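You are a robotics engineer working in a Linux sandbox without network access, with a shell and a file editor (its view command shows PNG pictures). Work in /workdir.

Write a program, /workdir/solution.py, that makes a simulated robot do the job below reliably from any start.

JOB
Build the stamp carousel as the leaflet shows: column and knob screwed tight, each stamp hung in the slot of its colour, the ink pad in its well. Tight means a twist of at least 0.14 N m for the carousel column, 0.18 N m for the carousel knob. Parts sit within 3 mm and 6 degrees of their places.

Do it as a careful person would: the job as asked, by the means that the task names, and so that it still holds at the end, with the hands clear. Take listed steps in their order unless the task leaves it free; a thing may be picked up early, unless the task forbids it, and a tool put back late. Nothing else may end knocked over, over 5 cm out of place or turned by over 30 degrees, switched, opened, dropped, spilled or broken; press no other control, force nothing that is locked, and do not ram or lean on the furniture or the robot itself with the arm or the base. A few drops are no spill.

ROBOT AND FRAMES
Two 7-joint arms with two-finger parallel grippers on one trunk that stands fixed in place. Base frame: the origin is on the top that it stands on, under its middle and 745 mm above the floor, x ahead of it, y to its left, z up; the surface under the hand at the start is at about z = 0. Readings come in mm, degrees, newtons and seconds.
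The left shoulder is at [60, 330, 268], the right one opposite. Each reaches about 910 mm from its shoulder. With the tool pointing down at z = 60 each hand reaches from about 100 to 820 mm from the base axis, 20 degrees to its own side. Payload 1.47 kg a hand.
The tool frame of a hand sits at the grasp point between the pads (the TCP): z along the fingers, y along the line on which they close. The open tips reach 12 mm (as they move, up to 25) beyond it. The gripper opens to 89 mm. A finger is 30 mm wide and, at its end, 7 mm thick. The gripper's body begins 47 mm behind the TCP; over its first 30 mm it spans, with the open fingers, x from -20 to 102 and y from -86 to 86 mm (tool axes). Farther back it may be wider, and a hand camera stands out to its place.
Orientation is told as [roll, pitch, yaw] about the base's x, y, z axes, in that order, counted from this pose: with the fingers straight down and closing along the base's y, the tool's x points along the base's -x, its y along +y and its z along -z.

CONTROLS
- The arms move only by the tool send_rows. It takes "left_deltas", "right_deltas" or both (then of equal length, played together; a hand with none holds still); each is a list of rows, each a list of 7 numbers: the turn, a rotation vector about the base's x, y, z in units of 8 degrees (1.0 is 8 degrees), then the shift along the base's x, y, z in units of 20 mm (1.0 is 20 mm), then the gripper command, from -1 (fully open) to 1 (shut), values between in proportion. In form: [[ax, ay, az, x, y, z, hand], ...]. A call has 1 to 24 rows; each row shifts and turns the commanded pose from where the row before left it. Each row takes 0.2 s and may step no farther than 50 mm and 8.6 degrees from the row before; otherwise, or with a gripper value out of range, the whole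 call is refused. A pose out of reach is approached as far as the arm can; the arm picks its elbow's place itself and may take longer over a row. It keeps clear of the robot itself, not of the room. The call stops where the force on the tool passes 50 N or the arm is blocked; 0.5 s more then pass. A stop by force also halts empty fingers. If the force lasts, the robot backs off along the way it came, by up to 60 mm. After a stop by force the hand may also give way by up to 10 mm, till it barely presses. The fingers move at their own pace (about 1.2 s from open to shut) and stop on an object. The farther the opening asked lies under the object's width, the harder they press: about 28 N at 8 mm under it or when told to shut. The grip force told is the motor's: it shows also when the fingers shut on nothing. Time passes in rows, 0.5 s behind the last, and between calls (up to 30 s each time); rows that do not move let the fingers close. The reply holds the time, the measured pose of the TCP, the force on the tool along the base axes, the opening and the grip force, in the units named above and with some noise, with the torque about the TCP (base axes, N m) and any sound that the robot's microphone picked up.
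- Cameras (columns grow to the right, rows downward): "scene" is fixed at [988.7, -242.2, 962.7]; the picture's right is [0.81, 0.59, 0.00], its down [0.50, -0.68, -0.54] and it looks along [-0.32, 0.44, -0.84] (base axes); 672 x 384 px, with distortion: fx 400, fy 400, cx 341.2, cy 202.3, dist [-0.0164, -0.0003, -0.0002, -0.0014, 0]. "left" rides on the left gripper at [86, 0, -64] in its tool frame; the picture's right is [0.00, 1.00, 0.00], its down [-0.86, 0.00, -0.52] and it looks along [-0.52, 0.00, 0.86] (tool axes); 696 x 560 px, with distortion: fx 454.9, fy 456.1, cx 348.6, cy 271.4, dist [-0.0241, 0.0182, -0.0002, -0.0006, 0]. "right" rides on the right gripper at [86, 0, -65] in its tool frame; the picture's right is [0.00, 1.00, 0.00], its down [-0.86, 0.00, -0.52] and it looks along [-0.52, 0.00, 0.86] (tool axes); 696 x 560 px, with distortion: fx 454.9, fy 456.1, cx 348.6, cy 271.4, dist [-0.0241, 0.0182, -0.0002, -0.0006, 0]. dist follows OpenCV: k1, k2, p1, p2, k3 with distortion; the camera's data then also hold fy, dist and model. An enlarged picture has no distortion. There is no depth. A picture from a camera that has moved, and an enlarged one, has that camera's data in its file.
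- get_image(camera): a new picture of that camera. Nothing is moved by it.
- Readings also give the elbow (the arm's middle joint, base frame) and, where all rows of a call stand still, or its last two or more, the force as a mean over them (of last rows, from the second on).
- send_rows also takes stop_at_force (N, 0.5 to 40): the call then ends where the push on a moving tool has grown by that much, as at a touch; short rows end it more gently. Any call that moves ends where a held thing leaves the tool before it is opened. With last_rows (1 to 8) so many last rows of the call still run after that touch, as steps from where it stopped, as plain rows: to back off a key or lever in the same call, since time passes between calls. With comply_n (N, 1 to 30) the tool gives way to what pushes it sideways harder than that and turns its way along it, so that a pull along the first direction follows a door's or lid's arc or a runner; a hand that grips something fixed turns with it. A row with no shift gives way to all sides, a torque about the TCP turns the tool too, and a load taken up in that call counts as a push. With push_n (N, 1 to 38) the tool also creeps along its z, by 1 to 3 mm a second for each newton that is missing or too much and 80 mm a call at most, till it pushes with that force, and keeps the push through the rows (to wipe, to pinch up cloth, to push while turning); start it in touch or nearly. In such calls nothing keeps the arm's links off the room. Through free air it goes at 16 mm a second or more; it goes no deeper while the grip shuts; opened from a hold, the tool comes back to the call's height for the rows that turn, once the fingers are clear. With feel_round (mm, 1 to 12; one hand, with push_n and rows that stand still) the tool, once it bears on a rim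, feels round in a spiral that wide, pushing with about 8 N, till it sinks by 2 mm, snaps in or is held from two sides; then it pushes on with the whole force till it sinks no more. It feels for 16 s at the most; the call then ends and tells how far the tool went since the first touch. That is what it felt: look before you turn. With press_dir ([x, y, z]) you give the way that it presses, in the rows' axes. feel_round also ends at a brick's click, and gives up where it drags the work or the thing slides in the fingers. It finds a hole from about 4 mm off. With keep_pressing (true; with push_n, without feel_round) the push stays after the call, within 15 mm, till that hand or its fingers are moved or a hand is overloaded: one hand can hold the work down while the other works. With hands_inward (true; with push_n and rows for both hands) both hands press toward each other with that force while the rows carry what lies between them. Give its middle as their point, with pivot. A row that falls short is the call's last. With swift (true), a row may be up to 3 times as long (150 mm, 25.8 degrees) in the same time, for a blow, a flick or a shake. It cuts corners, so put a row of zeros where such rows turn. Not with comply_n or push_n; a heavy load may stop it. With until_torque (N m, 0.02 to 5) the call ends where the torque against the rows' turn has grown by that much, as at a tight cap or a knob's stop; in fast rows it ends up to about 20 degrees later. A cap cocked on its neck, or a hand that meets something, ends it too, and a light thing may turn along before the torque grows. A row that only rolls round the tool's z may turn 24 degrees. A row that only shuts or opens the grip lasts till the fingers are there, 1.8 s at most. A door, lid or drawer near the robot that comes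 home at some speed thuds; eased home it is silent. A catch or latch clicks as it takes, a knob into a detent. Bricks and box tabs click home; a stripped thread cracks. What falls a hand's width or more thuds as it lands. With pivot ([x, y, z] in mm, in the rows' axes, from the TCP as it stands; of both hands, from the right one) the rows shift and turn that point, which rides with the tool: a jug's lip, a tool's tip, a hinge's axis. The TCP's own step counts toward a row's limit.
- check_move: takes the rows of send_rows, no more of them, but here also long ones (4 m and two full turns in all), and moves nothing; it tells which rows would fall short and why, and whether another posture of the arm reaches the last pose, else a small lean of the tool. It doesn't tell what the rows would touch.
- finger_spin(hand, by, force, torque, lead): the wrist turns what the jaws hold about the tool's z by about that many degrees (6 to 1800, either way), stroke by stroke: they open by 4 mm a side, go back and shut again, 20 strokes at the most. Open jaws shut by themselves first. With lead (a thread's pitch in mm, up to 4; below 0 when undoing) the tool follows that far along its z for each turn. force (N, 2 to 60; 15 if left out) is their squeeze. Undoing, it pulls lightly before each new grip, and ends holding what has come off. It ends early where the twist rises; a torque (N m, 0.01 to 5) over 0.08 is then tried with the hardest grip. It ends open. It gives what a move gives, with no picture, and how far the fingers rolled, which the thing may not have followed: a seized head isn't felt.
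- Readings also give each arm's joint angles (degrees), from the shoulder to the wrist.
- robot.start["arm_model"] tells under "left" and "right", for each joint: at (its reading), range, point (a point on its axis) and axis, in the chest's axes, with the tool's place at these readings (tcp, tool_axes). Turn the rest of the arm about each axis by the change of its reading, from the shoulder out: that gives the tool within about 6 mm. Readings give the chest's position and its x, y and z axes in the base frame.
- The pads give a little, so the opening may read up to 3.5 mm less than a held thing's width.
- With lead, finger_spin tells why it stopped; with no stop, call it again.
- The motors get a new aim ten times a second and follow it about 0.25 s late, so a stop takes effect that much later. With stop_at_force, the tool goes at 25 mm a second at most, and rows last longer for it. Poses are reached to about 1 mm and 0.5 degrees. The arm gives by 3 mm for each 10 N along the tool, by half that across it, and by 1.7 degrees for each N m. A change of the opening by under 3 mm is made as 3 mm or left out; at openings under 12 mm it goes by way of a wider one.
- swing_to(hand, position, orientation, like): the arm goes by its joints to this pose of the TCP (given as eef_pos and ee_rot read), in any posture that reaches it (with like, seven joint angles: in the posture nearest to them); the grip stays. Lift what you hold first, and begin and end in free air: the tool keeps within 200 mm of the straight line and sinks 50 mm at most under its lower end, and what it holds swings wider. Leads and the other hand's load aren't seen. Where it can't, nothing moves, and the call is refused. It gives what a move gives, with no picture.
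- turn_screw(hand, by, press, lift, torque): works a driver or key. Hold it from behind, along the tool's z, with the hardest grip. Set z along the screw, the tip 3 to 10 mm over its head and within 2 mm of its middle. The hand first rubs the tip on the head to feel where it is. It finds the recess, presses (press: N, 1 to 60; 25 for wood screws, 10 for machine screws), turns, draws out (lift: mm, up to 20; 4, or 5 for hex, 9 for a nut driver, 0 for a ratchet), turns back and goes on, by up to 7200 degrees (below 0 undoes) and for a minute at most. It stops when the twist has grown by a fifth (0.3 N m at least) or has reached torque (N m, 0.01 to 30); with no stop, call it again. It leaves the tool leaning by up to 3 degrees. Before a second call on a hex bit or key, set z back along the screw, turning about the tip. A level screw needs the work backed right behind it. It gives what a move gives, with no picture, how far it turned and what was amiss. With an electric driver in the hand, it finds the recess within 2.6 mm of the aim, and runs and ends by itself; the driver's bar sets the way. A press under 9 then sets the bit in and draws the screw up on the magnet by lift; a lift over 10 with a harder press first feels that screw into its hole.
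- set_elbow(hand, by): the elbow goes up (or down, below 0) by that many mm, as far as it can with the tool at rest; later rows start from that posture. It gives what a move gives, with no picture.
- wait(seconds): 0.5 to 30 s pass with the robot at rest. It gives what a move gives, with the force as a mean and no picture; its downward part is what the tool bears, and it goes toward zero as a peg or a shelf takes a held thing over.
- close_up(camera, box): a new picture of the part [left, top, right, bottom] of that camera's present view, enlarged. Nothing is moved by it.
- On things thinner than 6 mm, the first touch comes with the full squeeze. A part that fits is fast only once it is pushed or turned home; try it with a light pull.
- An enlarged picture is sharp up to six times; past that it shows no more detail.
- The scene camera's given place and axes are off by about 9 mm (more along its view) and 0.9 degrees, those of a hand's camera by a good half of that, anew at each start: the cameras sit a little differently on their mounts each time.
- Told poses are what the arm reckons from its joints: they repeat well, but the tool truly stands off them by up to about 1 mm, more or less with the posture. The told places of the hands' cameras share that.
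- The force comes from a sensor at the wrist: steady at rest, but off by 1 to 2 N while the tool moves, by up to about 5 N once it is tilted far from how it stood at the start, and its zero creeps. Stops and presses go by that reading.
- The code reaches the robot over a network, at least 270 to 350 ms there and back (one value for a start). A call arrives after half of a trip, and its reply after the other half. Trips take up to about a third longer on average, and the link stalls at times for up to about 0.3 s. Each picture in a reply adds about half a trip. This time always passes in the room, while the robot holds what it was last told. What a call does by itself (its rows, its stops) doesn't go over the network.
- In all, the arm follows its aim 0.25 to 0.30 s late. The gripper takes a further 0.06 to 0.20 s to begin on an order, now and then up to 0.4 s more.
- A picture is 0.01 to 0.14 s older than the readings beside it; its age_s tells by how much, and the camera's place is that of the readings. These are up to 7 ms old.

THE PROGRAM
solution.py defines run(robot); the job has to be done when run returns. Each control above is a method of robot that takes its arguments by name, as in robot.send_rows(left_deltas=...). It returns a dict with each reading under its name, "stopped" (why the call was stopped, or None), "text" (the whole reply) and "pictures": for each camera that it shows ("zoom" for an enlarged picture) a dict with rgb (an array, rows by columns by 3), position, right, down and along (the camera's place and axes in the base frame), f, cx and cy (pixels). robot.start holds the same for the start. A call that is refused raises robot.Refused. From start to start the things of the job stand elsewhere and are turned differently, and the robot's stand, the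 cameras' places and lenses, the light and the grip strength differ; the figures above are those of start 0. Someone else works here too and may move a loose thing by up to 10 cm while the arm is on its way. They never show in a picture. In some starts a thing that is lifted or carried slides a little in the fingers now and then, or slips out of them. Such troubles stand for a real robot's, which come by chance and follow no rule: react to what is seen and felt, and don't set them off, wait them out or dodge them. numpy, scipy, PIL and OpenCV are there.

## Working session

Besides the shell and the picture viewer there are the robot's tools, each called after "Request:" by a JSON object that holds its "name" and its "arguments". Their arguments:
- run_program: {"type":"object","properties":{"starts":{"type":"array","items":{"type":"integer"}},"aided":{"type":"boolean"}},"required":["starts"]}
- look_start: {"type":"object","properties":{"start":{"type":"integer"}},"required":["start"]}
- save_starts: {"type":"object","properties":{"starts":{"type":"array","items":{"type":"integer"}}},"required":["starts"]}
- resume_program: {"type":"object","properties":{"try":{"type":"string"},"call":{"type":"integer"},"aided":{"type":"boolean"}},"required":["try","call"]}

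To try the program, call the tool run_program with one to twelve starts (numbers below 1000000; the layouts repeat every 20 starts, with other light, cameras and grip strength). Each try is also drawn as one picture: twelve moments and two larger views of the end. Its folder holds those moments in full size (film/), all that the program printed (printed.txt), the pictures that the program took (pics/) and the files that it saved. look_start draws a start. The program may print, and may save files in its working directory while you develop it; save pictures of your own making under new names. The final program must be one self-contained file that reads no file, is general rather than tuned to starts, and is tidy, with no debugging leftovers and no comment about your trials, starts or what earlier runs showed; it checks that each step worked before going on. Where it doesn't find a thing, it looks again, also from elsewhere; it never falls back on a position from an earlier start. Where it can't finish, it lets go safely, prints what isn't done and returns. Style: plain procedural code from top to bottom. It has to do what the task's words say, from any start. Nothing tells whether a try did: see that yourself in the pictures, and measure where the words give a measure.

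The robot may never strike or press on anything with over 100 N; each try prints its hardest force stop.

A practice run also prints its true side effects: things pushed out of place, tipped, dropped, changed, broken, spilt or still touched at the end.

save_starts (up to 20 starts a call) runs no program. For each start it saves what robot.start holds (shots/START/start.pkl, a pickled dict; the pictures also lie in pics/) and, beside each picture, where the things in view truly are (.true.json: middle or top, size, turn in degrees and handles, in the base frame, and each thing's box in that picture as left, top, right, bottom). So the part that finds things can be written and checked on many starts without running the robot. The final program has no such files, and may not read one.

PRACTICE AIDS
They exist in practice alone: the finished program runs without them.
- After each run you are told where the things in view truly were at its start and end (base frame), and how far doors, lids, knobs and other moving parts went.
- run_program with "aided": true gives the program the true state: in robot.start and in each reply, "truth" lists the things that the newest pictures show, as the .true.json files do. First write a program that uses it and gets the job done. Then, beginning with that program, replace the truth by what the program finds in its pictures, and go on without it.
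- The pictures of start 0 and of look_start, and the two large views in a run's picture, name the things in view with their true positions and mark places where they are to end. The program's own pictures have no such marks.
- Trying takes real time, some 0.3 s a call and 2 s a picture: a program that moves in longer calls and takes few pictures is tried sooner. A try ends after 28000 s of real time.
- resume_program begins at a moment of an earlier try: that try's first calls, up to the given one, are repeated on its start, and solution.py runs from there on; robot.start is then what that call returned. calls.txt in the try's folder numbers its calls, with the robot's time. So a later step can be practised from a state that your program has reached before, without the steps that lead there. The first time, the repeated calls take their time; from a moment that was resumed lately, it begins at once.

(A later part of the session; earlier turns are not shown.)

```bash
cd /workdir && cat dev/p5.py
```

```text
# ---------------------------------------------------------------- looking round

LOOKOUTS = [("left", (540, 340, 330), -90), ("left", (550, 500, 320), 90), ("left", (540, 700, 320), -90),
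            ("left", (560, 0, 300), -90), ("right", (540, -260, 300), 90), ("left", (540, 160, 330), 90),
            ("left", (600, 540, 300), 180), ("right", (620, -120, 300), 180), ("left", (620, 260, 300), 180)]


def look_from(hand, pos, yaw):
    if not state["held"]:
        state["jaws"][hand] = FULL_OPENING
    travel(hand, np.array(pos, float), tool_rot(yaw))
    return look(hand)


def viewpoint(hand, point, roll, height, side=0.0):
    """A position and yaw from which the hand's camera, at this roll of the wrist, sees a point."""
    yaw = bearing(point - SHOULDER[hand]) - 180.0 + roll
    pos = point + tool_rot(yaw) @ [0.4 * (height + 64.0) - 86.0, side, -height]
    return drawn_in(hand, pos, 0.0, 630.0 - 0.6 * max(pos[2] - 220.0, 0.0)), yaw


def hand_for(point):
    return min(SHOULDER, key=lambda hand: np.linalg.norm(point - SHOULDER[hand]) - 100.0 * (hand == "left"))


def locate(name):
    """Looks for a thing whose place is not sure: round where it last was, then all over the table."""
    if name in things and name not in state["doubtful"]:
        return things[name]
    state["doubtful"].add(name)
    lookouts, views = LOOKOUTS, []
    if name in things:
        last = middle_of(things[name])
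        near = [(hand_for(last), *viewpoint(hand_for(last), last, roll, 280.0)) for roll in (70.0, -70.0)]
        lookouts = near + sorted(LOOKOUTS, key=lambda lookout: np.linalg.norm(lookout[1] - last))
    for lookout in lookouts:
        views.append(look_from(*lookout))
        review(views[-1])
        if name not in state["doubtful"] or not find([name], views[-3:], least=0.5):
            return things[name]
    if find([name], views, least=0.33):
        raise Trouble(f"the {name} is nowhere to be seen")
    return things[name]


def calibrate(hand, name, stations):
    """Learns how the hand's camera sits on its mount, from views all round a thing."""
    for _ in range(3):
        thing = locate(name)
        views = [look_from(hand, *viewpoint(hand, middle_of(thing), *station)) for station in stations]
        for start in (thing, moved(thing, turned=UP * 180.0, about=middle_of(thing)))[:1 + (name == "base")]:
            fitted, match = fit_flat(start, views, (20, 12, 8, 4, 2, 1), 20.0, calibrate=hand)
            note("calibrated", hand, fitted, match, state["mount"][hand], against_truth(fitted))  #DBG
            if match > 0.77:
                accept(fitted)
                return views
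            state["mount"][hand] = np.zeros(6)
        state["doubtful"].add(name)
    raise Trouble(f"the {hand} camera's views of the {name} do not agree")


def survey():
    """Calibrates both cameras, finds the parts and maps the table."""
    for hand in SHOULDER:
        shift(hand, UP * max(320.0 - tool_pose(hand)[0][2], 0.0))
    views = [look_from(*LOOKOUTS[0])]
    find(["base"], views)
    views += calibrate("left", "base", [(140, 270, 60), (47, 190, 60), (-46, 270, -60), (-139, 190, -60)])
    views += [look_from(*lookout) for lookout in LOOKOUTS[1:4]]
    find_leaflet(views)
    find(["wheel"], views[-1:])
    views += calibrate("right", "wheel", [(-110, 230), (0, 170), (110, 230)])
    views.append(look_from(*LOOKOUTS[4]))
    missing = find([name for name in ("pad", *STAMPS, *STACK) if name not in things], views[5:] + views[1:5:2])
    for lookout in LOOKOUTS[5:]:
        if missing:
            views.append(look_from(*lookout))
            missing = find(missing, views[-1:], least=0.5)
    state["ground"][:] = 0.0
    for view in views:
        map_ground(view)


# ---------------------------------------------------------------- gripping

# Where a part can be held: (from height, to height, width, how far the fingertips go past the middle).
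END_TO_END = {"sleeve": (3, 13, 16, 6), "knob": (11, 21, 31.6, 8), "stamp": (25, 35, 59.5, 8)}
HOLDS = {"column": [(55, 95, 11.6, 13), (20, 48, 21.6, 8)], "ring": [(0, 8, 30, 3)], "wheel": [(6, 28, 24, 8)],
         "sleeve": [(0, 16, 20, 5), END_TO_END["sleeve"]], "dish": [(0, 14, 58, 4)],
         "knob": [(20, 31, 27.4, 8.5), (0, 20, 13.2, 7), END_TO_END["knob"]],
         "stamp": [(38, 59, 22, 7.5), (3, 13, 27.8, 5), END_TO_END["stamp"]],
         "pad": [(0, 20, 77, -2), (0, 20, 51, -2)]}
HOVER, LIFT, SPARE = 90.0, 75.0, 14.0  # spare: how much wider than a part the fingers are opened


def overlap(thing, hold, pos, rot):
    """How much of the line along which the pads would touch the thing lies on them."""
    low, high, width, _ = hold
    line = (thing["pos"] + np.arange(low + 0.5, high)[:, None] * thing["rot"][:, 2] - pos) @ rot
    return int(((np.abs(line[:, 0]) < 13.0) & (line[:, 2] < tip_length(width) - 2.0)).sum())


def surroundings(thing):
    """The obstacles round a thing, what the fingertips must stay above, and the table's roughness."""
    under = [name for name in things if name == "base" and lowest(thing) > BASE_TOP - 5.0]
    maps = obstacles(without=[thing["name"], *under])
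    own_tops = tops_of([] if thing["kind"] == "pad" else [thing])
    return maps, np.maximum(np.maximum(maps[..., 0] - 0.8, own_tops), lowest(thing)), roughness()


def closing_lines(thing, hold):
    """The directions along which the fingers can close on a thing for this hold."""
    axis = thing["rot"][:, 2]
    if thing["kind"] == "pad":
        line = thing["rot"][:, int(hold[2] > 60.0)]
    elif hold in END_TO_END.values():
        line = axis
    elif abs(axis[2]) > 0.85:
        return [unit(heading(angle) - (heading(angle) @ axis) * axis) for angle in range(0, 360, 15)]
    else:
        line = unit(np.cross(axis, UP))
    return [line, -line]


def grasp_pose(thing, hold, closing, lean):
    """The tool's pose that closes on a thing along about this direction, leaning about it."""
    (low, high, width, depth), axis = hold, thing["rot"][:, 2]
    across = max(closing_lines(thing, hold), key=lambda line: line @ closing)
    if abs(axis[2]) > 0.85:
        down = -axis * np.sign(axis[2])
    else:
        down, depth = -UP, max(depth, 8.0 if width < 40.0 else 3.0)
    along = turn(across * lean) @ unit(down - (down @ across) * across)
    return (on_axis(thing, (low + high) / 2) + along * (depth - tip_length(width)),
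            np.column_stack([np.cross(across, along), across, along]))


def as_held(thing, hand, hold, pos, rot):
    """The thing in the tool's frame; of a plain tube, the end that faces the hand counts as its top."""
    if thing["kind"] in ("ring", "sleeve") and thing["rot"][:, 2] @ rot[:, 2] > 0.0:
        thing = moved(thing, turned=thing["rot"][:, 0] * 180.0, about=middle_of(thing))
    return dict(relative(thing, pos, rot), hand=hand, hold=hold, tries=0)


def make_grasp(thing, hand, hold, closing, lean, around):
    """A grasp with its cost, shifted and raised until the fingertips are clear; after a miss, also of edges."""
    (pos, rot), (maps, floor, rough), width = grasp_pose(thing, hold, closing, lean), around, hold[2]
    along, opening, misses = rot[:, 2], min(width + SPARE, FULL_OPENING), state["failed"].get(thing["name"], [])
    fingers = np.vstack([pos + along * (tip_length(width) - tip_length(gap)) + hand_points(round(gap))[0] @ rot.T
                         for gap in (width + 10.0, opening)])
    tips = fingers[fingers[:, 2] < fingers[:, 2].min() + 7.0]
    slides = (0.0, 7.0, -7.0) + (12.0, -12.0) * bool(60.0 < tilt_of(thing) < 120.0)
    offsets = [aside + UP * max((floor[cells(fingers + aside)] + 1.0 - fingers[:, 2]).max(), 0.0)
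               for aside in np.outer(slides, unit(flat(rot[:, 0])))]
    offset = min(offsets, key=lambda by: np.linalg.norm(by) + 5000.0 * len(misses) * rough[cells(tips + by)].mean()
                 + IMPOSSIBLE * (overlap(thing, hold, pos + by, rot) < 4))
    pos, fingers = pos + offset, fingers + offset
    low_tips = fingers[fingers[:, 2] < lowest(thing) + 12.0]
    contact = overlap(thing, hold, pos, rot)
    across, _, ahead = corners_of(relative(thing, pos, rot)).T
    pokes_palm = ((ahead < -42.0) & (np.abs(across) < 62.0)).any()
    cost = IMPOSSIBLE if contact < 4 or pokes_palm else pose_cost(
        hand, [pos, pos - along * HOVER / 3, pos - along * HOVER, pos + UP * LIFT], rot, opening, maps)
    cost += (0.3 * max(7 - contact, 0) + 2.0 * HOLDS[thing["kind"]].index(hold) + 0.04 * abs(lean)
             + 4.0 * abs(rot[2, 1]) + 60.0 * rough[cells(low_tips)].max(initial=0.0)
             + 3.0 * sum(np.linalg.norm(turn_vector(rot @ missed.T)) % 180.0 < 35.0 for missed in misses))
    return {"hand": hand, "hold": hold, "lean": lean, "pos": pos, "rot": rot, "cost": cost,
            "held": as_held(thing, hand, hold, pos, rot)}


def grasps(thing, hands, holds, leans):
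    """The possible grasps of a thing, the easiest first."""
    around = surroundings(thing)
    hands = [hand for hand in hands if np.linalg.norm(flat(thing["pos"] - SHOULDER[hand])) < 860.0]
    found = [make_grasp(thing, hand, hold, closing, lean, around) for hold in holds for hand in hands
             for closing in closing_lines(thing, hold) if abs(closing[2]) < 0.6 for lean in leans]
    return sorted((grasp for grasp in found if grasp["cost"] < IMPOSSIBLE), key=lambda grasp: grasp["cost"])


def size_of(thing):
    return np.linalg.norm(corners_of(thing) - middle_of(thing), axis=1).max()


def approach(grasp):
    """Hovers before a grasp and looks; returns it corrected, or None if the thing is not as thought."""
    hand, name = grasp["hand"], grasp["held"]["name"]
    before = things[name]
    state["jaws"][hand] = min(grasp["hold"][2] + SPARE, FULL_OPENING)
    travel(hand, grasp["pos"] - grasp["rot"][:, 2] * HOVER, grasp["rot"])
    wide = look(hand)
    review(wide)
    thing = things[name]
    if np.linalg.norm(middle_of(thing) - middle_of(before)) > 15.0:
        return None
    close = [look(hand, middle_of(thing), size_of(thing) + 10.0)]
    thing, score = polish(thing, close, (3, 1.5, 0.7), enough=0.65)
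    if score < SURE_SCORES.get(thing["kind"], 0.7):
        rival = best_pose(name, [wide], all_rests(name))[0] or thing
        thing, score = max((thing, score), polish(rival, close, (3, 1.5, 0.7), enough=0.65), key=by_score)
    note("seen", thing, score, "was", before, against_truth(thing))  #DBG
    if score < 0.42:
        state["doubtful"].add(name)
        if find([name], [wide], least=0.5) or np.linalg.norm(things[name]["pos"] - before["pos"]) < 10.0:
            distrust(before)
        return None
    accept(thing)
    if angle_between(thing["rot"][:, 2], before["rot"][:, 2]) > 20.0:
        return None
    better = make_grasp(thing, hand, grasp["hold"], grasp["rot"][:, 1], grasp["lean"], surroundings(thing))
    return better if better["cost"] < grasp["cost"] + 4.0 else None


def close_in(hand, pos, rot, way=45.0):
    """Moves along the fingers into a pose, feeling the last of the way; returns how far it fell short."""
    move(hand, pos - rot[:, 2] * way, rot)
    short = feel_along(hand, rot[:, 2] * way, force=5.0, step=4.0)
    if short:
        shift(hand, -rot[:, 2] * 2.0)
    return short


def grip(grasp):
    """Takes the thing with this grasp, and checks that it is between the fingers."""
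    hand, hold, name = grasp["hand"], grasp["hold"], grasp["held"]["name"]
    deeper = 3.0 * min(len(state["failed"].get(name, [])), 2)  # a part that was missed may lie lower than it looks
    short = close_in(hand, grasp["pos"] + grasp["rot"][:, 2] * deeper, grasp["rot"])
    reached = overlap(things[name], hold, *tool_pose(hand)) >= 3
    if not reached or not -4.5 < set_jaws(hand, 0.0) - hold[2] < 2.5:
        note("missed", short, reached, reading(hand, "opening"))  #DBG
        state["failed"].setdefault(name, []).append(grasp["rot"])
        set_jaws(hand, hold[2] + SPARE)
        shift(hand, -grasp["rot"][:, 2] * (HOVER - short))
        raise Trouble(f"the fingers did not get hold of the {name}")
    note("gripped", name, short, reading(hand, "opening"), reading(hand, "grip_force"))  #DBG
    state["held"] = as_held(things[name], hand, hold, *tool_pose(hand))
    del things[name]


def held_thing():
    """The held part where it now is; it must still be between the fingers."""
    held = state["held"]
    if reading(held["hand"], "opening") < held["hold"][2] - 5.0:
        raise Trouble(f"the {held['name']} slipped out of the fingers")
    return in_room(held, *tool_pose(held["hand"]))


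def measure_held(view, blockers=()):
    """Measures how the part now sits in the fingers, as it may have slid or swung; tells whether it is seen."""
    thing, (pos, rot) = held_thing(), view["tool"]
    height, length = np.mean(thing["hold"][:2]), 2.0 * size_of(thing)
    changes = [(slide, swung) for slide in (0, 4, 8, 13, 18, 24) for swung in (0, 7, -7, 14, -14, 24, -24)
               if slide < length / 3.0] + [(0, 180)] * (thing["kind"] == "knob")
    best, pinched = (thing, 0.0), on_axis(thing, height)
    for slide, swung in sorted(changes, key=lambda change: change[0] + min(abs(change[1]), 20) / 2.0):
        start = moved(moved(thing, -UP * slide), turned=rot[:, 1] * swung, about=pinched)
        fitted, match = fit(start, [view], (3, 1.5, 0.6), (3, 1, 2), (1, 5, 3), rot, blockers)
        doubt = min(0.008 * np.linalg.norm(on_axis(fitted, height) - pinched), 0.1)
        best = max(best, (fitted, match - doubt), key=by_score)
        if best[1] > 0.85:
            break
    note("held", relative(best[0], pos, rot), best[1], "was", state["held"], against_truth(best[0]))  #DBG
    if best[1] > 0.4:
        state["held"] = relative(best[0], pos, rot)
    return best[1] > 0.4


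def let_go(spare=SPARE):
    thing = held_thing()
    set_jaws(thing["hand"], thing["hold"][2] + spare)
    state["held"] = None
    state["failed"].pop(thing["name"], None)
    things[thing["name"]] = new_thing(thing["name"], thing["pos"], thing["rot"])
    shift(thing["hand"], UP * 20.0, 7.0)
    shift(thing["hand"], UP * (LIFT - 20.0))


# ---------------------------------------------------------------- setting things down

def levelled(up, yaw):
    """The tool's orientation at this yaw in which a direction of its own frame points up."""
    return turn(UP * yaw) @ turn(swing(TOOL_DOWN @ up, UP)) @ TOOL_DOWN


def free_spots(hand, radius, maps, origin):
    """Clear and even spots on the table that the left hand reaches well, as (cost, point)."""
    taken = (maps[..., 0] > 0.0).astype(np.float32)
    reach = {side: np.linalg.norm(GRID - SHOULDER[side][:2], axis=-1) for side in SHOULDER}
    cost = (300.0 * cv2.dilate(roughness(), disc(radius + 8.0)) + 300.0 * cv2.blur(roughness(), (int(radius) + 1,) * 2)
            + 0.015 * np.maximum(np.abs(reach["left"] - 520.0) - 50.0, 0.0) + 4.0 * cv2.blur(taken, (70, 70))
            + 0.003 * np.linalg.norm(GRID - origin[:2], axis=-1)
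            + IMPOSSIBLE * (cv2.dilate(taken, disc(radius + 4.0)) + (reach["left"] > 670.0) + (reach[hand] > 690.0)))
    for point in state["bad spots"]:
        cost += 10.0 * (np.linalg.norm(GRID - point[:2], axis=-1) < 40.0)
    spots = []
    while len(spots) < 8 and cost.min() < IMPOSSIBLE:
        point = GRID.reshape(-1, 2)[cost.argmin()]
        spots.append((float(cost.min()), np.array([*point, 0.0])))
        cost[np.linalg.norm(GRID - point, axis=-1) < 35.0] = IMPOSSIBLE
    return spots


def resting_pose(held, rot, spot):
    """Where the tool stands when the held part touches the table at a spot, and the part there."""
    thing = in_room(held, np.zeros(3), rot)
    pos = spot - flat(middle_of(thing)) - UP * lowest(thing)
    return pos, moved(thing, pos)


def resting_ways(held):
    """The ways to set the held part down, the best first: which direction of the tool's frame points up, and the cost.

    It may rest upright, on its side or head down. It may also be left aslant, to settle by itself:
    readily if it is flat, and otherwise only where nothing else will do.
    """
    axis = held["rot"][:, 2]
    hinge, slant = unit(swing(axis, -UP)), angle_between(axis, -UP)
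    tilts = [(0.0, 0.0), (180.0, 60.0)]
    if held["kind"] not in ("ring", "wheel") and held["hold"] != HOLDS["pad"][1]:
        tilts.append((90.0, 12.0))
    tilts += [(tilt + by * np.sign(slant - tilt), cost + 30.0 + by / 2) for tilt, cost in tilts for by in (15, 30, 45)]
    if held["kind"] in ("ring", "dish", "pad") and 50.0 < slant < 82.0:
        tilts.append((slant - 40.0, 0.12 * (slant - 40.0)))
    ways, fingers = [(-UP, 80.0)], hand_points(round(held["hold"][2]))[0]
    for tilt, cost in tilts:
        up, lean = turn(hinge * tilt) @ axis, abs(tilt - slant)
        if lean < 63.0:
            rot = levelled(up, 0.0)
            tips = (resting_pose(held, rot, np.zeros(3))[0] + fingers @ rot.T)[:, 2].min()
            ways.append((up, cost + 0.04 * lean + 0.4 * max(lean - 50.0, 0.0)
                         + 0.4 * max(1.0 - tips, 0.0) + 60.0 * (tips < -8.0)))
    return sorted(ways, key=by_score)


def raising_cost(thing, maps):
    """How hard it will be to grip a lying part so that the left hand can stand it up."""
    hold, across = HOLDS[thing["kind"]][0], np.cross(thing["rot"][:, 2], UP)
    poses = [grasp_pose(thing, hold, sign * across, sign * -45.0) for sign in (1, -1)]
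    return min(pose_cost("left", [pos + UP * 8.0, pos - rot[:, 2] * HOVER], rot, hold[2] + SPARE, maps)
               for pos, rot in poses)


def plan_rest(held, origin, maps):
    """The best spot, not far from the origin, and turn of the tool for setting the held part down."""
    hand, opening, best = held["hand"], min(held["hold"][2] + SPARE, FULL_OPENING), {"cost": IMPOSSIBLE}
    for up, way_cost in resting_ways(held):
        if way_cost >= best["cost"]:
            break
        outline = corners_of(resting_pose(held, levelled(up, 0.0), np.zeros(3))[1])[:, :2]
        for spot_cost, spot in free_spots(hand, np.linalg.norm(outline, axis=1).max(), maps, origin):
            for yaw in range(0, 360, 20):
                rot = levelled(up, yaw)
                pos, thing = resting_pose(held, rot, spot)
                cost = way_cost + spot_cost + pose_cost(hand, [pos, pos + UP * (BOARD_TOP + LIFT)], rot, opening, maps)
                if cost < best["cost"] and 45.0 < tilt_of(thing) < 135.0:
                    cost += min(raising_cost(thing, maps), 25.0)
                if cost < best["cost"]:
                    best = {"cost": cost, "rot": rot, "spot": spot, "thing": thing}
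    return best


def set_down():
    """Sets the held part down gently on a free spot; where it touches too early, on another."""
    hand, name = state["held"]["hand"], state["held"]["name"]
    for attempt in range(5):
        plan = plan_rest(state["held"], held_thing()["pos"], obstacles())
        if plan["cost"] >= IMPOSSIBLE:
            break
        note("rest", plan["thing"], plan["cost"], yaw_and_lean(plan["rot"]))  #DBG
        travel(hand, resting_pose(state["held"], plan["rot"], plan["spot"])[0] + UP * (BOARD_TOP + LIFT), plan["rot"])
        seen = measure_held(look(hand, middle_of(held_thing()), size_of(held_thing()) + 12.0))
        amiss = swing(held_thing()["rot"][:, 2], plan["thing"]["rot"][:, 2])
        if np.linalg.norm(amiss) > 8.0:
            continue
        rot, height = turn(amiss) @ plan["rot"], 34.0 if seen else LIFT
        move(hand, resting_pose(state["held"], rot, plan["spot"])[0] + UP * height, rot)
        touched = feel_along(hand, -UP * (height + 26.0), enough=BOARD_TOP + 28.0)
        note("touch", touched, held_thing(), reading(hand, "wrist_force"))  #DBG
        if touched and lowest(held_thing()) < BOARD_TOP + 9.0 * max(attempt, 1):
            state["tried"].discard(name)
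            if not seen or 8.0 < tilt_of(held_thing()) % 90.0 < 82.0:
                state["doubtful"].add(name)
            return let_go()
        state["bad spots"].append(plan["spot"])
        shift(hand, UP * LIFT)
    raise Trouble(f"there is no place to set the {name} down")


def plan_relay(thing):
    """The grasp, of either hand, that best brings a part nearer or nearer to upright."""
    options = grasps(thing, SHOULDER, HOLDS[thing["kind"]], (0, -15, 15, -25, 25, -35, 35, -45, 45, -55, 55))
    options = [(grasp, grasp["cost"] + resting_ways(grasp["held"])[0][1]) for grasp in options]
    maps, tried, best = obstacles(without=[thing["name"]]), set(), (None, IMPOSSIBLE)
    for grasp, least_cost in sorted(options, key=by_score):
        key = (grasp["hand"], grasp["hold"], *np.round(grasp["held"]["rot"][:, 2], 1))
        if key not in tried and len(tried) < 12 and least_cost < best[1] - 3.0:
            tried.add(key)
            rest = plan_rest(grasp["held"], thing["pos"], maps)
            best = min(best, (grasp, grasp["cost"] + rest["cost"]), key=by_score)
    return best[0]
```

```bash
cd /workdir && cat dev/p6.py
```

```text
# ---------------------------------------------------------------- the parts' places

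# The stack in the leaflet's order: height of each part's seat, and where it first comes to bear.
STACK = {"column": (18.0, 23.0), "ring": (68.0, 68.0), "wheel": (76.0, 76.0),
         "sleeve": (104.0, 104.0), "dish": (121.0, 121.0), "knob": (125.0, 131.0)}
STAMPS = [f"{colour} stamp" for colour in COLOURS]
COLUMN_TOP, WELL_FLOOR = 137.0, 12.0
LEEWAYS = {"column": 6.0, "knob": 3.0, "pad": 3.5}  # less than it stands high when it bears on a rim
HANG_DEPTH, ENTRY_RADIUS, ENTRY_RISE = 33.0, 97.0, 11.0  # a stamp's foot is this far below the wheel
SLOT_SPARE = 7.0  # between hanging stamps the fingers open only this much wider than a head
THREADS = {"column": (1.25, 0.14), "knob": (1.0, 0.18)}  # pitch, and the twist that counts as tight
STROKE, LAST_TURN = 280.0, {"column": 48.0, "knob": 100.0}  # how far the wrist turns in one grip


def place_of(name):
    """The part as it is to end."""
    base = things["base"]
    if name in STAMPS:
        wheel, rot = things["wheel"], turn(UP * 45.0 * STAMPS.index(name))
        pos = wheel["pos"] + wheel["rot"] @ rot[:, 0] * HANG_RADIUS - UP * HANG_DEPTH
        return new_thing(name, pos, turn(UP * bearing(wheel["rot"] @ rot[:, 0])))
    spot = [*WELL, WELL_FLOOR] if name == "pad" else [*STUD, STACK[name][0]]
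    return new_thing(name, base["pos"] + base["rot"] @ spot, base["rot"])


def on_lips(place):
    """A stamp as it hangs askew when its head has stopped short, on the lips of its slot."""
    outward, across, _ = place["rot"].T
    return moved(place, outward * 3.0, across * -7.0, about=on_axis(place, HANG_DEPTH + PLATE_TOP))


def way_in(place):
    """Where a part hovers, and any other points that it passes, on the way to its place."""
    if place["kind"] == "stamp":
        entry = place["pos"] + place["rot"][:, 0] * (ENTRY_RADIUS - HANG_RADIUS) + UP * ENTRY_RISE
        return [entry + UP * 55.0, entry, place["pos"], place["pos"] + UP * LIFT]
    top = {"column": STUD_TOP, "pad": BASE_TOP}.get(place["name"], COLUMN_TOP)
    return [flat(place["pos"]) + UP * (top + 22.0), place["pos"]]


def placing_rots(held, place):
    """The tool's orientations in which the held part stands as its place needs."""
    up, yaw = held["rot"][:, 2], bearing(place["rot"][:, 0])
    if held["kind"] in ("wheel", "pad"):
        yaw -= bearing(levelled(up, 0.0) @ held["rot"][:, 0])
    step = {"wheel": 360, "pad": 180, "stamp": 180}.get(held["kind"], 20)
    return [levelled(up, yaw + more) for more in range(0, 360, step)]


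def plan_placing(held, place, maps):
    """The easiest orientation of the tool for putting the held part in its place, with its cost."""
    return min(((rot, pose_cost("left", [point - rot @ held["pos"] for point in way_in(place)], rot,
                                min(held["hold"][2] + SPARE, FULL_OPENING), maps))
                for rot in placing_rots(held, place)), key=by_score)


def obstacles_for(name):
    """The obstacles on a part's way in, without those that it is made to pass closely."""
    close = [] if name == "pad" else ["wheel", *STAMPS] if name in STAMPS else STACK
    return obstacles(without=[name, "base", *(other for other in state["placed"] if other in close)])


def plan_fetch(thing, most_cost):
    """A grasp with which the left hand can put the part straight into its place, if there is one."""
    leans = (0, -12, 12, -20, 20, -30, 30)
    if tilt_of(thing) > 25.0:  # a lying sleeve is too short to be stood up on the table
        leans = (-45, 45, -55, 55, -38, 38) if thing["kind"] == "sleeve" else ()
    place, maps, best, placing = place_of(thing["name"]), obstacles_for(thing["name"]), (None, most_cost), {}
    for grasp in grasps(thing, ["left"], HOLDS[thing["kind"]][:1], leans):
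        cost, key = grasp["cost"] + 0.08 * abs(abs(grasp["lean"]) - abs(leans[0])), grasp["lean"]
        if cost < best[1]:
            if key not in placing or thing["kind"] in ("wheel", "pad", "sleeve"):
                placing[key] = plan_placing(grasp["held"], place, maps)[1]
            best = min(best, (grasp, cost + placing[key]), key=by_score)
    return best[0]


def fetch(name):
    """Gets the part into the left hand, first bringing it nearer or standing it up if need be."""
    relays = 0
    for _ in range(10):
        thing = locate(name)
        direct = plan_fetch(thing, IMPOSSIBLE if relays else 8.0)
        grasp = direct or plan_relay(thing)
        if not grasp:
            grasp = direct = plan_fetch(thing, IMPOSSIBLE)
        if not grasp:
            distrust(thing)
            raise Trouble(f"the hands cannot get at the {name}")
        note("plan", name, "direct" if direct else "relay", grasp["hand"], grasp["hold"], grasp["lean"], grasp["cost"], grasp["pos"], yaw_and_lean(grasp["rot"]))  #DBG
        grasp = approach(grasp)
        if grasp:
            grip(grasp)
            shift(grasp["hand"], UP * 30.0, 10.0)
            held_thing()
            shift(grasp["hand"], UP * (LIFT - 30.0))
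            held_thing()
            if direct:
                return
            relays += 1
            if relays > 2:
                state["bad spots"].append(thing["pos"])
            set_down()
    raise Trouble(f"the {name} could not be brought into the left hand")


# ---------------------------------------------------------------- putting parts in place

def built(but=None):
    return [things[name] for name in state["placed"] if name != but]


def check_base(view, blockers):
    base, match = fit_flat(things["base"], [view], (4, 2, 1), 4.0, blockers=blockers)
    note("base", base, match, base["pos"] - things["base"]["pos"])  #DBG
    if match < 0.4:
        state["doubtful"].add("base")
        raise Trouble("the base is not where it was")
    accept(base)


def check_column(view, blockers):
    """Measures where the column stands; where it is hidden, the base tells that."""
    column, match = fit(things["column"], [view], (2, 1, 0.5), (2, 2, 0.1), (0.1, 0.1, 3), blockers=blockers)
    note("column", column, match, column["pos"] - place_of("column")["pos"])  #DBG
    if match > 0.55:
        accept(moved(things["base"], flat(column["pos"] - place_of("column")["pos"])))
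    else:
        check_base(look("left"), [things["column"], *blockers])


def refit_wheel(wheel, view, blockers):
    """Measures how the wheel is turned and tilted, as it is free to do both."""
    return fit(wheel, [view], (4, 2, 0.8), (0.5, 0.5, 0.1), (0.7, 0.7, 4), blockers=blockers)


def find_slots():
    """Looks at the wheel on its column, and tells by the colours how it is turned."""
    seat = place_of("wheel")
    for roll in (0.0, 110.0, -110.0):
        view = look_from("left", *viewpoint("left", seat["pos"], roll, 190.0))
        turned = [moved(seat, turned=UP * yaw, about=seat["pos"]) for yaw in range(0, 360, 5)]
        wheel, match = refit_wheel(max(turned, key=lambda wheel: colour_match(wheel, view)), view, built("wheel"))
        note("slots", wheel, match, colour_match(wheel, view), against_truth(wheel))  #DBG
        if match > 0.55 and colour_match(wheel, view) > 0.2:
            turn_wheel_to(bearing(wheel["rot"][:, 0]))
            accept(wheel)
            return
    state["doubtful"].add("base")
    raise Trouble("the wheel is not where it was")


def sight_place(name):
    """Measures the held part and its place, in one picture if it can show both; returns the place."""
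    thing = held_thing()
    if name in STAMPS:
        view = look("left", (middle_of(thing) + on_axis(place_of(name), HANG_DEPTH)) / 2, 68.0)
    else:
        view = look("left", middle_of(thing) - UP * 12.0 * (name in STACK), size_of(thing) + 20.0)
    if not measure_held(view, built()):
        raise Trouble(f"the {name} is not seen in the fingers")
    if name in STAMPS:
        wheel, match = refit_wheel(things["wheel"], view, [held_thing(), *built("wheel")])
        note("wheel", wheel, match, against_truth(wheel))  #DBG
        if match > 0.6:
            accept(wheel)
    elif name in ("column", "pad"):
        check_base(look("left"), [held_thing(), *built()])
    elif name != "wheel":  # the wheel hides all that is under it
        check_column(view, [held_thing(), *built("column")])
    return place_of(name)


def hover_with(name):
    """Brings the held part over the start of its way in, measuring again until it is true to it."""
    place = place_of(name)
    for attempt in range(4):
        if not attempt or tilt_of(held_thing()) > 6.0:
            rot, cost = plan_placing(state["held"], place, obstacles_for(name))
            if cost >= IMPOSSIBLE:
                raise Trouble(f"the way to the {name}'s place is not free")
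            travel("left", way_in(place)[0] - rot @ state["held"]["pos"], rot)
        place = sight_place(name)
        if tilt_of(held_thing()) > 6.0:
            continue
        here, here_rot = tool_pose("left")
        rot = levelled(state["held"]["rot"][:, 2], yaw_and_lean(here_rot)[0])
        if state["held"]["kind"] in ("wheel", "pad", "stamp"):
            rot = min(placing_rots(state["held"], place), key=lambda option: np.linalg.norm(option - here_rot))
        pos = way_in(place)[0] - rot @ state["held"]["pos"]
        move("left", pos, rot, 6.0)
        if np.linalg.norm(flat(pos - here)) < 3.0 and np.linalg.norm(turn_vector(rot @ here_rot.T)) < 3.5:
            state["tried"].add(name)
            return place
    raise Trouble(f"the {name} does not line up with its place")


def lower_into_place(name):
    """Lowers the held part onto its seat, feeling for the hole, and lets go once it bears there."""
    hover_with(name)
    seat, gap, in_hole = WELL_FLOOR if name == "pad" else STACK[name][1], np.inf, False
    for _ in range(4):
        touched = feel_along("left", UP * (seat - 6.0 - held_thing()["pos"][2]), enough=8.5)
        last_gap, gap = gap, held_thing()["pos"][2] - seat
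        note("lowered", touched, gap, reading("left", "wrist_force"), against_truth(held_thing()))  #DBG
        if not in_hole and gap > last_gap - 2.5:  # it has only crept in the fingers
            break
        if gap < LEEWAYS.get(name, 7.0) + 1.5 * in_hole:
            if touched or reading("left", "wrist_force")[2] > 3.0:
                return let_go(12.0)
            break
        in_hole = bool(stand_still("left", 4, push_n=8, feel_round=3, press_dir=[0, 0, -1])["stopped"])
    if name == "wheel" or not touched:
        state["doubtful"].add("base")
    raise Trouble(f"the {name} does not come to bear on its seat")


def turn_wheel_to(yaw):
    """Takes note that the wheel, with the stamps on it, now stands at this yaw."""
    hub, angle = things["wheel"]["pos"], yaw - bearing(things["wheel"]["rot"][:, 0])
    for name in ("wheel", *state["placed"].intersection(STAMPS)):
        things[name] = moved(things[name], turned=UP * angle, about=hub)


def straighten_wheel():
    """Turns the wheel back to the leaflet's position, by the held stamp in its slot."""
    stamp, hub = held_thing(), things["wheel"]["pos"]
    yaw = bearing(on_axis(stamp, 25.0) - hub) - 45.0 * STAMPS.index(stamp["name"])
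    astray = wrap(bearing(things["base"]["rot"][:, 0]) - yaw)
    if 1.5 < abs(astray) < 25.0:
        turn_about("left", hub, astray)
    turn_wheel_to(bearing(on_axis(held_thing(), 25.0) - hub) - 45.0 * STAMPS.index(stamp["name"]))


def slide_home(name):
    """Slides the held stamp along its slot until its neck is felt at the end, and a little way back."""
    place, free = place_of(name), reading("left", "wrist_force")
    outward = place["rot"][:, 0]
    short = feel_along("left", flat(place["pos"] - held_thing()["pos"]), force=5.0, step=3.0, enough=3.0)
    if short > 3.0:
        raise Trouble(f"the {name} does not go into its slot")
    for _ in range(6):
        note("slid", short, (held_thing()["pos"] - place["pos"]) @ outward, (reading("left", "wrist_force") - free) @ outward, against_truth(held_thing()))  #DBG
        if (reading("left", "wrist_force") - free) @ outward > 1.0:
            break
        shift("left", -outward * 1.4)
    shift("left", outward * 3.0)


def lower_stamp(name):
    """Lowers the held stamp in its slot until it hangs by its head, and lets go."""
    straighten_wheel()
    feel_along("left", UP * (place_of(name)["pos"][2] - 1.0 - held_thing()["pos"][2]), force=3.0, enough=4.0)
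    note("hung", held_thing(), place_of(name), reading("left", "wrist_force"))  #DBG
    let_go(SLOT_SPARE)


def hang(name):
    """Takes the held stamp down beside the wheel, and hangs it in its slot."""
    place = hover_with(name)
    if feel_along("left", way_in(place)[1] - held_thing()["pos"], force=5.0, step=5.0) > 2.0:
        raise Trouble(f"something is in the {name}'s way")
    slide_home(name)
    lower_stamp(name)


def rehang(name):
    """Feels for a stamp that may ride on its slot's lips, and hangs it anew; tells whether it was there."""
    place, hold, maps = place_of(name), HOLDS["stamp"][0], obstacles_for(name)
    pos, opening = grasp_pose(place, hold, heading(0.0), 0.0)[0], hold[2] + SLOT_SPARE
    rot = min((tool_rot(bearing(place["rot"][:, 0]) + more) for more in (0, 180)),
              key=lambda rot: pose_cost("left", [pos], rot, opening, maps))
    state["jaws"]["left"] = opening
    travel("left", pos + UP * HOVER, rot)
    if close_in("left", pos, rot) > 3.0 or abs(set_jaws("left", 0.0) - hold[2]) > 4.0:
        set_jaws("left", opening)
        shift("left", UP * HOVER)
        return False
    state["held"] = as_held(place, "left", hold, *tool_pose("left"))
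    things.pop(name, None)
    shift("left", UP * 5.0, 2.5)
    slide_home(name)
    lower_stamp(name)
    return True


def leave_slot():
    """Takes a held stamp whose foot is under the wheel back out along its slot."""
    stamp, hub = held_thing(), things["wheel"]["pos"]
    out = flat(stamp["pos"] - hub)
    if stamp["pos"][2] < hub[2] and np.linalg.norm(out) < ENTRY_RADIUS:
        shift("left", UP * (hub[2] - HANG_DEPTH + ENTRY_RISE - stamp["pos"][2]), 4.0)
        shift("left", unit(out) * ENTRY_RADIUS - out, 5.0)


def seen_in_place(name, view):
    """Whether the view shows the part in its place; a threaded one may still stand high."""
    place = place_of(name)
    heights = sorted(set(STACK[name])) if name in THREADS else [place["pos"][2]]
    starts = [moved(place, UP * (height - place["pos"][2])) for height in heights] + [on_lips(place)] * (name in STAMPS)
    fits = [fit(start, [view], (3.5, 1.5, 0.6), 2, (2, 2, 4), blockers=built(name)) for start in starts]
    if name in STAMPS and fits[1][1] < max(fits[0][1] + 0.15, 0.75):  # a head alone does not tell the two apart
        fits.pop()
    thing, match = max(fits, key=by_score)
    miss = np.hypot(np.linalg.norm(flat(thing["pos"] - place["pos"])),
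                    thing["pos"][2] - np.clip(thing["pos"][2], heights[0], heights[-1]))
    note("in place?", thing, match, colour_match(thing, view), miss, thing["pos"] - place["pos"], against_truth(thing))  #DBG
    if match < 0.45 or colour_match(thing, view) < 0.25 or miss > 2.8 or tilt_of(thing) > 5.0:
        return False
    accept(thing if name in ("wheel", *STAMPS) else dict(place, pos=np.append(place["pos"][:2], thing["pos"][2])))
    return True


def is_in_place(name, hovering):
    """Looks at the part's place, from where the hand hovers and, failing that, from other sides."""
    place = place_of(name)
    point, half = middle_of(place), size_of(place) + 14.0
    if hovering and seen_in_place(name, look("left", point, half)):
        return True
    for roll in (0.0, 100.0, -100.0):
        pos, yaw = viewpoint("left", point, roll, 230.0 - point[2])
        travel("left", pos, tool_rot(yaw))
        if seen_in_place(name, look("left", point, half)):
            return True
    return False


# ---------------------------------------------------------------- screwing

def twist_about(point):
    """The moment on the left tool about the plumb line through a point (N m)."""
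    lever = (tool_pose("left")[0] - point) / 1000.0
    return (reading("left", "moment") + np.cross(lever, reading("left", "wrist_force")))[2]


def roll(angle, **options):
    count = 1 + int(abs(angle) / 22.0)
    step = -tool_pose("left")[1][:, 2] * angle / count
    return send("left", [(step, np.zeros(3))] * count, **options)


def reach_round(name, pos, rot, width):
    state["jaws"]["left"] = width + SPARE
    travel("left", pos - rot[:, 2] * HOVER, rot)
    if close_in("left", pos, rot, 60.0) > 3.0:
        raise Trouble(f"the fingers do not get round the {name}")


def pinch(name, width):
    if abs(set_jaws("left", max(width - 10.0, 0.0)) - width) > 4.0:
        raise Trouble(f"the {name} is not between the fingers")


def stand_upright(name):
    """Pinches from two sides a threaded part that may lean on its stud; tells whether it was there."""
    width, pos = HOLDS[name][0][2], grasp_pose(place_of(name), HOLDS[name][0], heading(0.0), 0.0)[0]
    reach_round(name, pos, tool_rot(bearing(pos - SHOULDER["left"]) - 270.0), FULL_OPENING - SPARE)
    for angle in (0.0, 90.0, 90.0):
        roll(angle)
        is_there = abs(set_jaws("left", 0.0) - width) < 4.0
        set_jaws("left", FULL_OPENING)
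    shift("left", UP * LIFT)
    return is_there


def run_in(name, angle):
    """Turns a threaded part down, stroke by stroke, by this angle or until it is snug; returns how far."""
    width, turned = HOLDS[name][0][2], 0.0
    pos = grasp_pose(place_of(name), HOLDS[name][0], heading(0.0), 0.0)[0]
    rot = tool_rot(bearing(pos - SHOULDER["left"]) - 180.0 + STROKE / 2)
    if np.linalg.norm(tool_pose("left")[0] - pos) > 5.0:
        reach_round(name, pos, rot, width)
    while turned < angle - 10.0:
        pinch(name, width)
        snug = roll(-min(angle - turned, STROKE), until_torque=0.15)["stopped"]
        set_jaws("left", width + 10.0)
        turned += yaw_sweep("left", pos, rot)
        note("stroke", turned, snug, tool_pose("left")[0] - pos, reading("left", "joint angles"), truth_of(name))  #DBG
        roll(yaw_sweep("left", pos, rot))
        if snug:
            move("left", pos, rot)
            break
    return turned


def reach_for_foot(width):
    """Brings the fingers round the column's foot, leaning so that the hand passes the shaft."""
    shift("left", UP * LIFT)
    point, maps = on_axis(place_of("column"), 18.0), obstacles(without=["base", "column"])
    rots = [turn(UP * yaw) @ tool_rot(0.0, (0.0, 30.0, 0.0)) for yaw in range(0, 360, 15)]
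    rot = min(rots, key=lambda rot: max(
        pose_cost("left", [point - option[:, 2] * back for back in (14.0, 14.0 + HOVER)], option, width + SPARE, maps)
        for option in (rot, turn(-UP * LAST_TURN["column"]) @ rot)))
    reach_round("column", point - rot[:, 2] * 14.0, rot, width)


def tighten(name):
    """Grips a part where it is widest and twists it in small steps; returns the twist reached."""
    axis, width = place_of(name)["pos"], 2 * max(tube[3] for tube in TUBES[name])
    if name == "column":
        reach_for_foot(width)
    stand_still("left", 3)
    rest, twists, reached = twist_about(axis), [0.0], 0.0
    pinch(name, width)
    while reached < THREADS[name][1] + 0.06 and len(twists) <= LAST_TURN[name] / 4.0:
        turn_about("left", axis, -4.0)
        twists.append(twist_about(axis) - rest)
        reached = max(reached, np.mean(twists[-2:]))
    set_jaws("left", width + SPARE)
    note("twists", np.array(twists) * 100, "rest", rest, twist_about(axis), truth_of(name))  #DBG
    shift("left", -tool_pose("left")[1][:, 2] * HOVER)
    return reached


def stands_high_by(name):
    """How far a threaded part stands over its seat, felt with the shut fingertips on its top."""
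    top = on_axis(place_of(name), TUBES[name][-1][1] + tip_length(0.0))
    state["jaws"]["left"] = 0.0
    travel("left", top + UP * 25.0, tool_rot(bearing(top - SHOULDER["left"]) - 180.0))
    set_jaws("left", 0.0)
    touched = feel_along("left", top - UP * 4.0 - tool_pose("left")[0], force=3.0, enough=6.5)
    height = tool_pose("left")[0][2] - top[2]
    note("top", name, touched, height, truth_of(name))  #DBG
    shift("left", UP * LIFT)
    if not touched:
        state["doubtful"].add("base")
        raise Trouble(f"the {name} is not felt in its place")
    return height


def screw_tight(name):
    """Runs a threaded part in, to just short of its thread's end, and tightens it."""
    (seat, start), (pitch, need) = STACK[name], THREADS[name]
    to_go, twist = 360.0 * (start - seat) / pitch - 25.0, 0.0
    for _ in range(8):
        to_go -= run_in(name, max(to_go, STROKE) if twist < need / 2 else 0.0)
        twist = tighten(name)
        if twist > need + 0.01:
            break
    if twist < need:
        raise Trouble(f"the {name} does not get tight")
    if stands_high_by(name) > 2.5:
        raise Trouble(f"the {name} is not screwed down")
    things[name] = place_of(name)
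```

```bash
cd /workdir && cat dev/p9.py; cat dev/t62.py; cat dev/t65.py
```

```text
# ---------------------------------------------------------------- the job

def recover(keep=None):
    """After a trouble: gets the hand clear, and sets down what it holds, unless that is to be kept."""
    held = state["held"]
    if held:
        set_jaws(held["hand"], 0.0)
        if reading(held["hand"], "opening") < held["hold"][2] - 5.0:
            fallen = in_room(held, *tool_pose(held["hand"]))
            things[held["name"]] = new_thing(held["name"], fallen["pos"] - UP * lowest(fallen), fallen["rot"])
            state["doubtful"].add(held["name"])
            state["held"] = held = None
        elif held["kind"] == "stamp":
            leave_slot()
    for hand in state["at work"]:
        if not held and reading(hand, "opening") > 5.0:
            set_jaws(hand, max(reading(hand, "opening") + 8.0, state["jaws"][hand]))
        pos, rot = tool_pose(hand)
        heights = [height for height in range(0, 160, 10) if posture(hand, pos + UP * height, rot)]
        shift(hand, UP * min(max(heights, default=0.0), max(240.0 - pos[2], 0.0)), 12.0)
    if held and (held["name"] != keep or held["tries"] != 1 or "base" in state["doubtful"]):
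        set_down()


def set_right(name):
    """Sets a part right that may sit askew in its place; tells whether it was felt there."""
    return name in STAMPS and rehang(name) or name in THREADS and stand_upright(name)


def put_in_place(name):
    """Fetches a part, puts it in its place and checks that it is there."""
    if not state["held"]:
        if name in state["tried"] and (is_in_place(name, False) or set_right(name) and is_in_place(name, True)):
            return
        state["tried"].discard(name)
        state["placed"].discard(name)
        fetch(name)
    state["held"]["tries"] += 1
    (hang if name in STAMPS else lower_into_place)(name)
    if not is_in_place(name, True):
        state["doubtful"].add(name)
        raise Trouble(f"the {name} is not seen in its place")


def do_step(name):
    """Does one step of the leaflet."""
    if state["troubled"]:
        recover(keep=name)
    locate("base")
    if name in STAMPS and (state["troubled"] or "wheel" in state["doubtful"]):
        find_slots()
    put_in_place(name)
    state["placed"].add(name)
    if name in THREADS:
        screw_tight(name)


def succeeds(attempts, action, *arguments):
    """Tries an action until it goes through without a trouble; tells whether it did."""
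    for _ in range(attempts):
        try:
            action(*arguments)
            state["troubled"] = False
            return True
        except Trouble as trouble:
            note("TROUBLE", trouble)  #DBG
            print(*arguments, trouble, sep=": ")
            state["troubled"] = True
    return False


def ease_of(name):
    """Stamps that stand upright and near come first, as that clears room for the others; the pad comes last."""
    thing = things.get(name)
    ease = np.linalg.norm(thing["pos"] - SHOULDER["left"]) + 10.0 * tilt_of(thing) if thing else np.inf
    return name == "pad", ease


def inspect():
    """Looks at the carousel from three sides; a stamp or pad that is not seen in place is not done."""
    if state["troubled"]:
        recover()
    locate("base")
    find_slots()
    unseen = state["placed"] - set(STACK)
    for roll in (0.0, 120.0, -120.0):
        if unseen:
            view = look_from("left", *viewpoint("left", place_of("wheel")["pos"], roll, 190.0))
            unseen = {name for name in unseen if not seen_in_place(name, view)}
    state["placed"] -= unseen


def build():
    """Goes through the leaflet's steps in their order; what fails after the stack is tried again later."""
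    for name in STACK:
        if not succeeds(8, do_step, name):
            state["placed"].discard(name)
            return
    state["doubtful"].add("wheel")  # tightening the knob may have turned it
    for names in (STAMPS, *3 * [[*STAMPS, "pad"]]):
        if any([succeeds(4, do_step, name) for name in sorted(set(names) - state["placed"], key=ease_of)]):
            succeeds(2, inspect)


def withdraw():
    """Sets down whatever is still held, and takes the hands clear."""
    try:
        if state["troubled"]:
            recover()
    except Trouble:
        if state["held"]:
            feel_along(state["held"]["hand"], -UP * lowest(held_thing()))
            let_go()
    for hand in list(state["at work"]):
        park(hand)


def begin(robot):
    things.clear()
    state.update({
        "robot": robot, "readings": robot.start, "gain": {}, "held": None, "troubled": False,
        "jaws": dict.fromkeys(SHOULDER, FULL_OPENING), "mount": {hand: np.zeros(6) for hand in SHOULDER},
        "ground": np.zeros((*GRID.shape[:2], 4), np.float32), "at work": set(SHOULDER),
        "placed": set(), "tried": set(), "doubtful": set(), "refuted": {}, "failed": {}, "bad spots": []})


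def run(robot):
    begin(robot)
    if succeeds(2, survey):
        build()
    succeeds(3, withdraw)
    missing = [name for name in (*STACK, *STAMPS, "pad") if name not in state["placed"]]
    print(f"Not done: {', '.join(missing)}." if missing else "The carousel is built.")
from off import *
import time
state['verbose'] = False
for run in sys.argv[1:]:
    L, V, T = load_run('/workdir/runs/' + run)
    lines = [l for l in open('/workdir/runs/%s/out.txt' % run) if ' held <' in l]
    for l in lines:
        n = int(l.split()[0]); v = next(v for v in V if v['n'] == n)
        at(run, n, L); old = state['held']
        at(run, n - 1, L); state['readings'] = L['log'][n - 1][2]; t = time.time()
        ok = measure_held(v, built()); new = state['held']
        d, a = np.linalg.norm(new['pos'] - old['pos']), angle_between(new['rot'][:, 2], old['rot'][:, 2])
        if d > 0.3 or a > 1 or not ok: print(run, n, ok, F(new), 'before', F(old), '%.1fs' % (time.time() - t))
    print(run, len(lines))
at('039_start714', 452); t = time.time(); p = plan_rest(state['held'], np.array([550, 500, 0.]), obstacles()); print(p['cost'], F(p['thing']), time.time() - t)
from off import *
run = '043_start800'
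L, V, T = load_run('/workdir/runs/' + run, only=[203, 204, 212, 215, 225, 226, 233])
V = {v['n']: v for v in V}; print(list(V)); ims = []
for n in (212, 233):
    at(run, n - 1, L); state['readings'] = L['log'][n - 1][2]; v = V[n]
    th, (pos, rot) = held_thing(), v['tool']; p = on_axis(th, 25.5); R = []
    for sw in (0, 7, -7, 14, -14, 24, -24, 45, -45, 70, -70, 90, -90, 110, -110, 180):
        f, m = fit(moved(th, turned=rot[:, 1] * sw, about=p), [v], (3, 1.5, 0.6), (3, 1, 2), (1, 5, 3), rot)
        print(n, sw, F(relative(f, pos, rot)), '%.2f' % m, '%.1f' % np.linalg.norm(on_axis(f, 25.5) - p), '%.2f' % colour_match(f, v)); R.append((f, m))
    ims += [draw(v, [R[0][0]], scale=0.6), draw(v, [max(R, key=by_score)[0]], scale=0.6)]
at(run, 224, L); v = V[225]
for rest in all_rests('knob'):
    t, s = best_pose('knob', [v], [rest]); print(rest, F(t), '%.2f' % s, F(polish(t, [V[226]], (3, 1.5, 0.7), enough=0.65)) if t else '')
at(run, 226, L)
ims += [draw(V[226], [things['knob']], scale=0.6), draw(V[204], [], scale=0.6)]
sheet(ims, '/workdir/v/a.png', 3)
```

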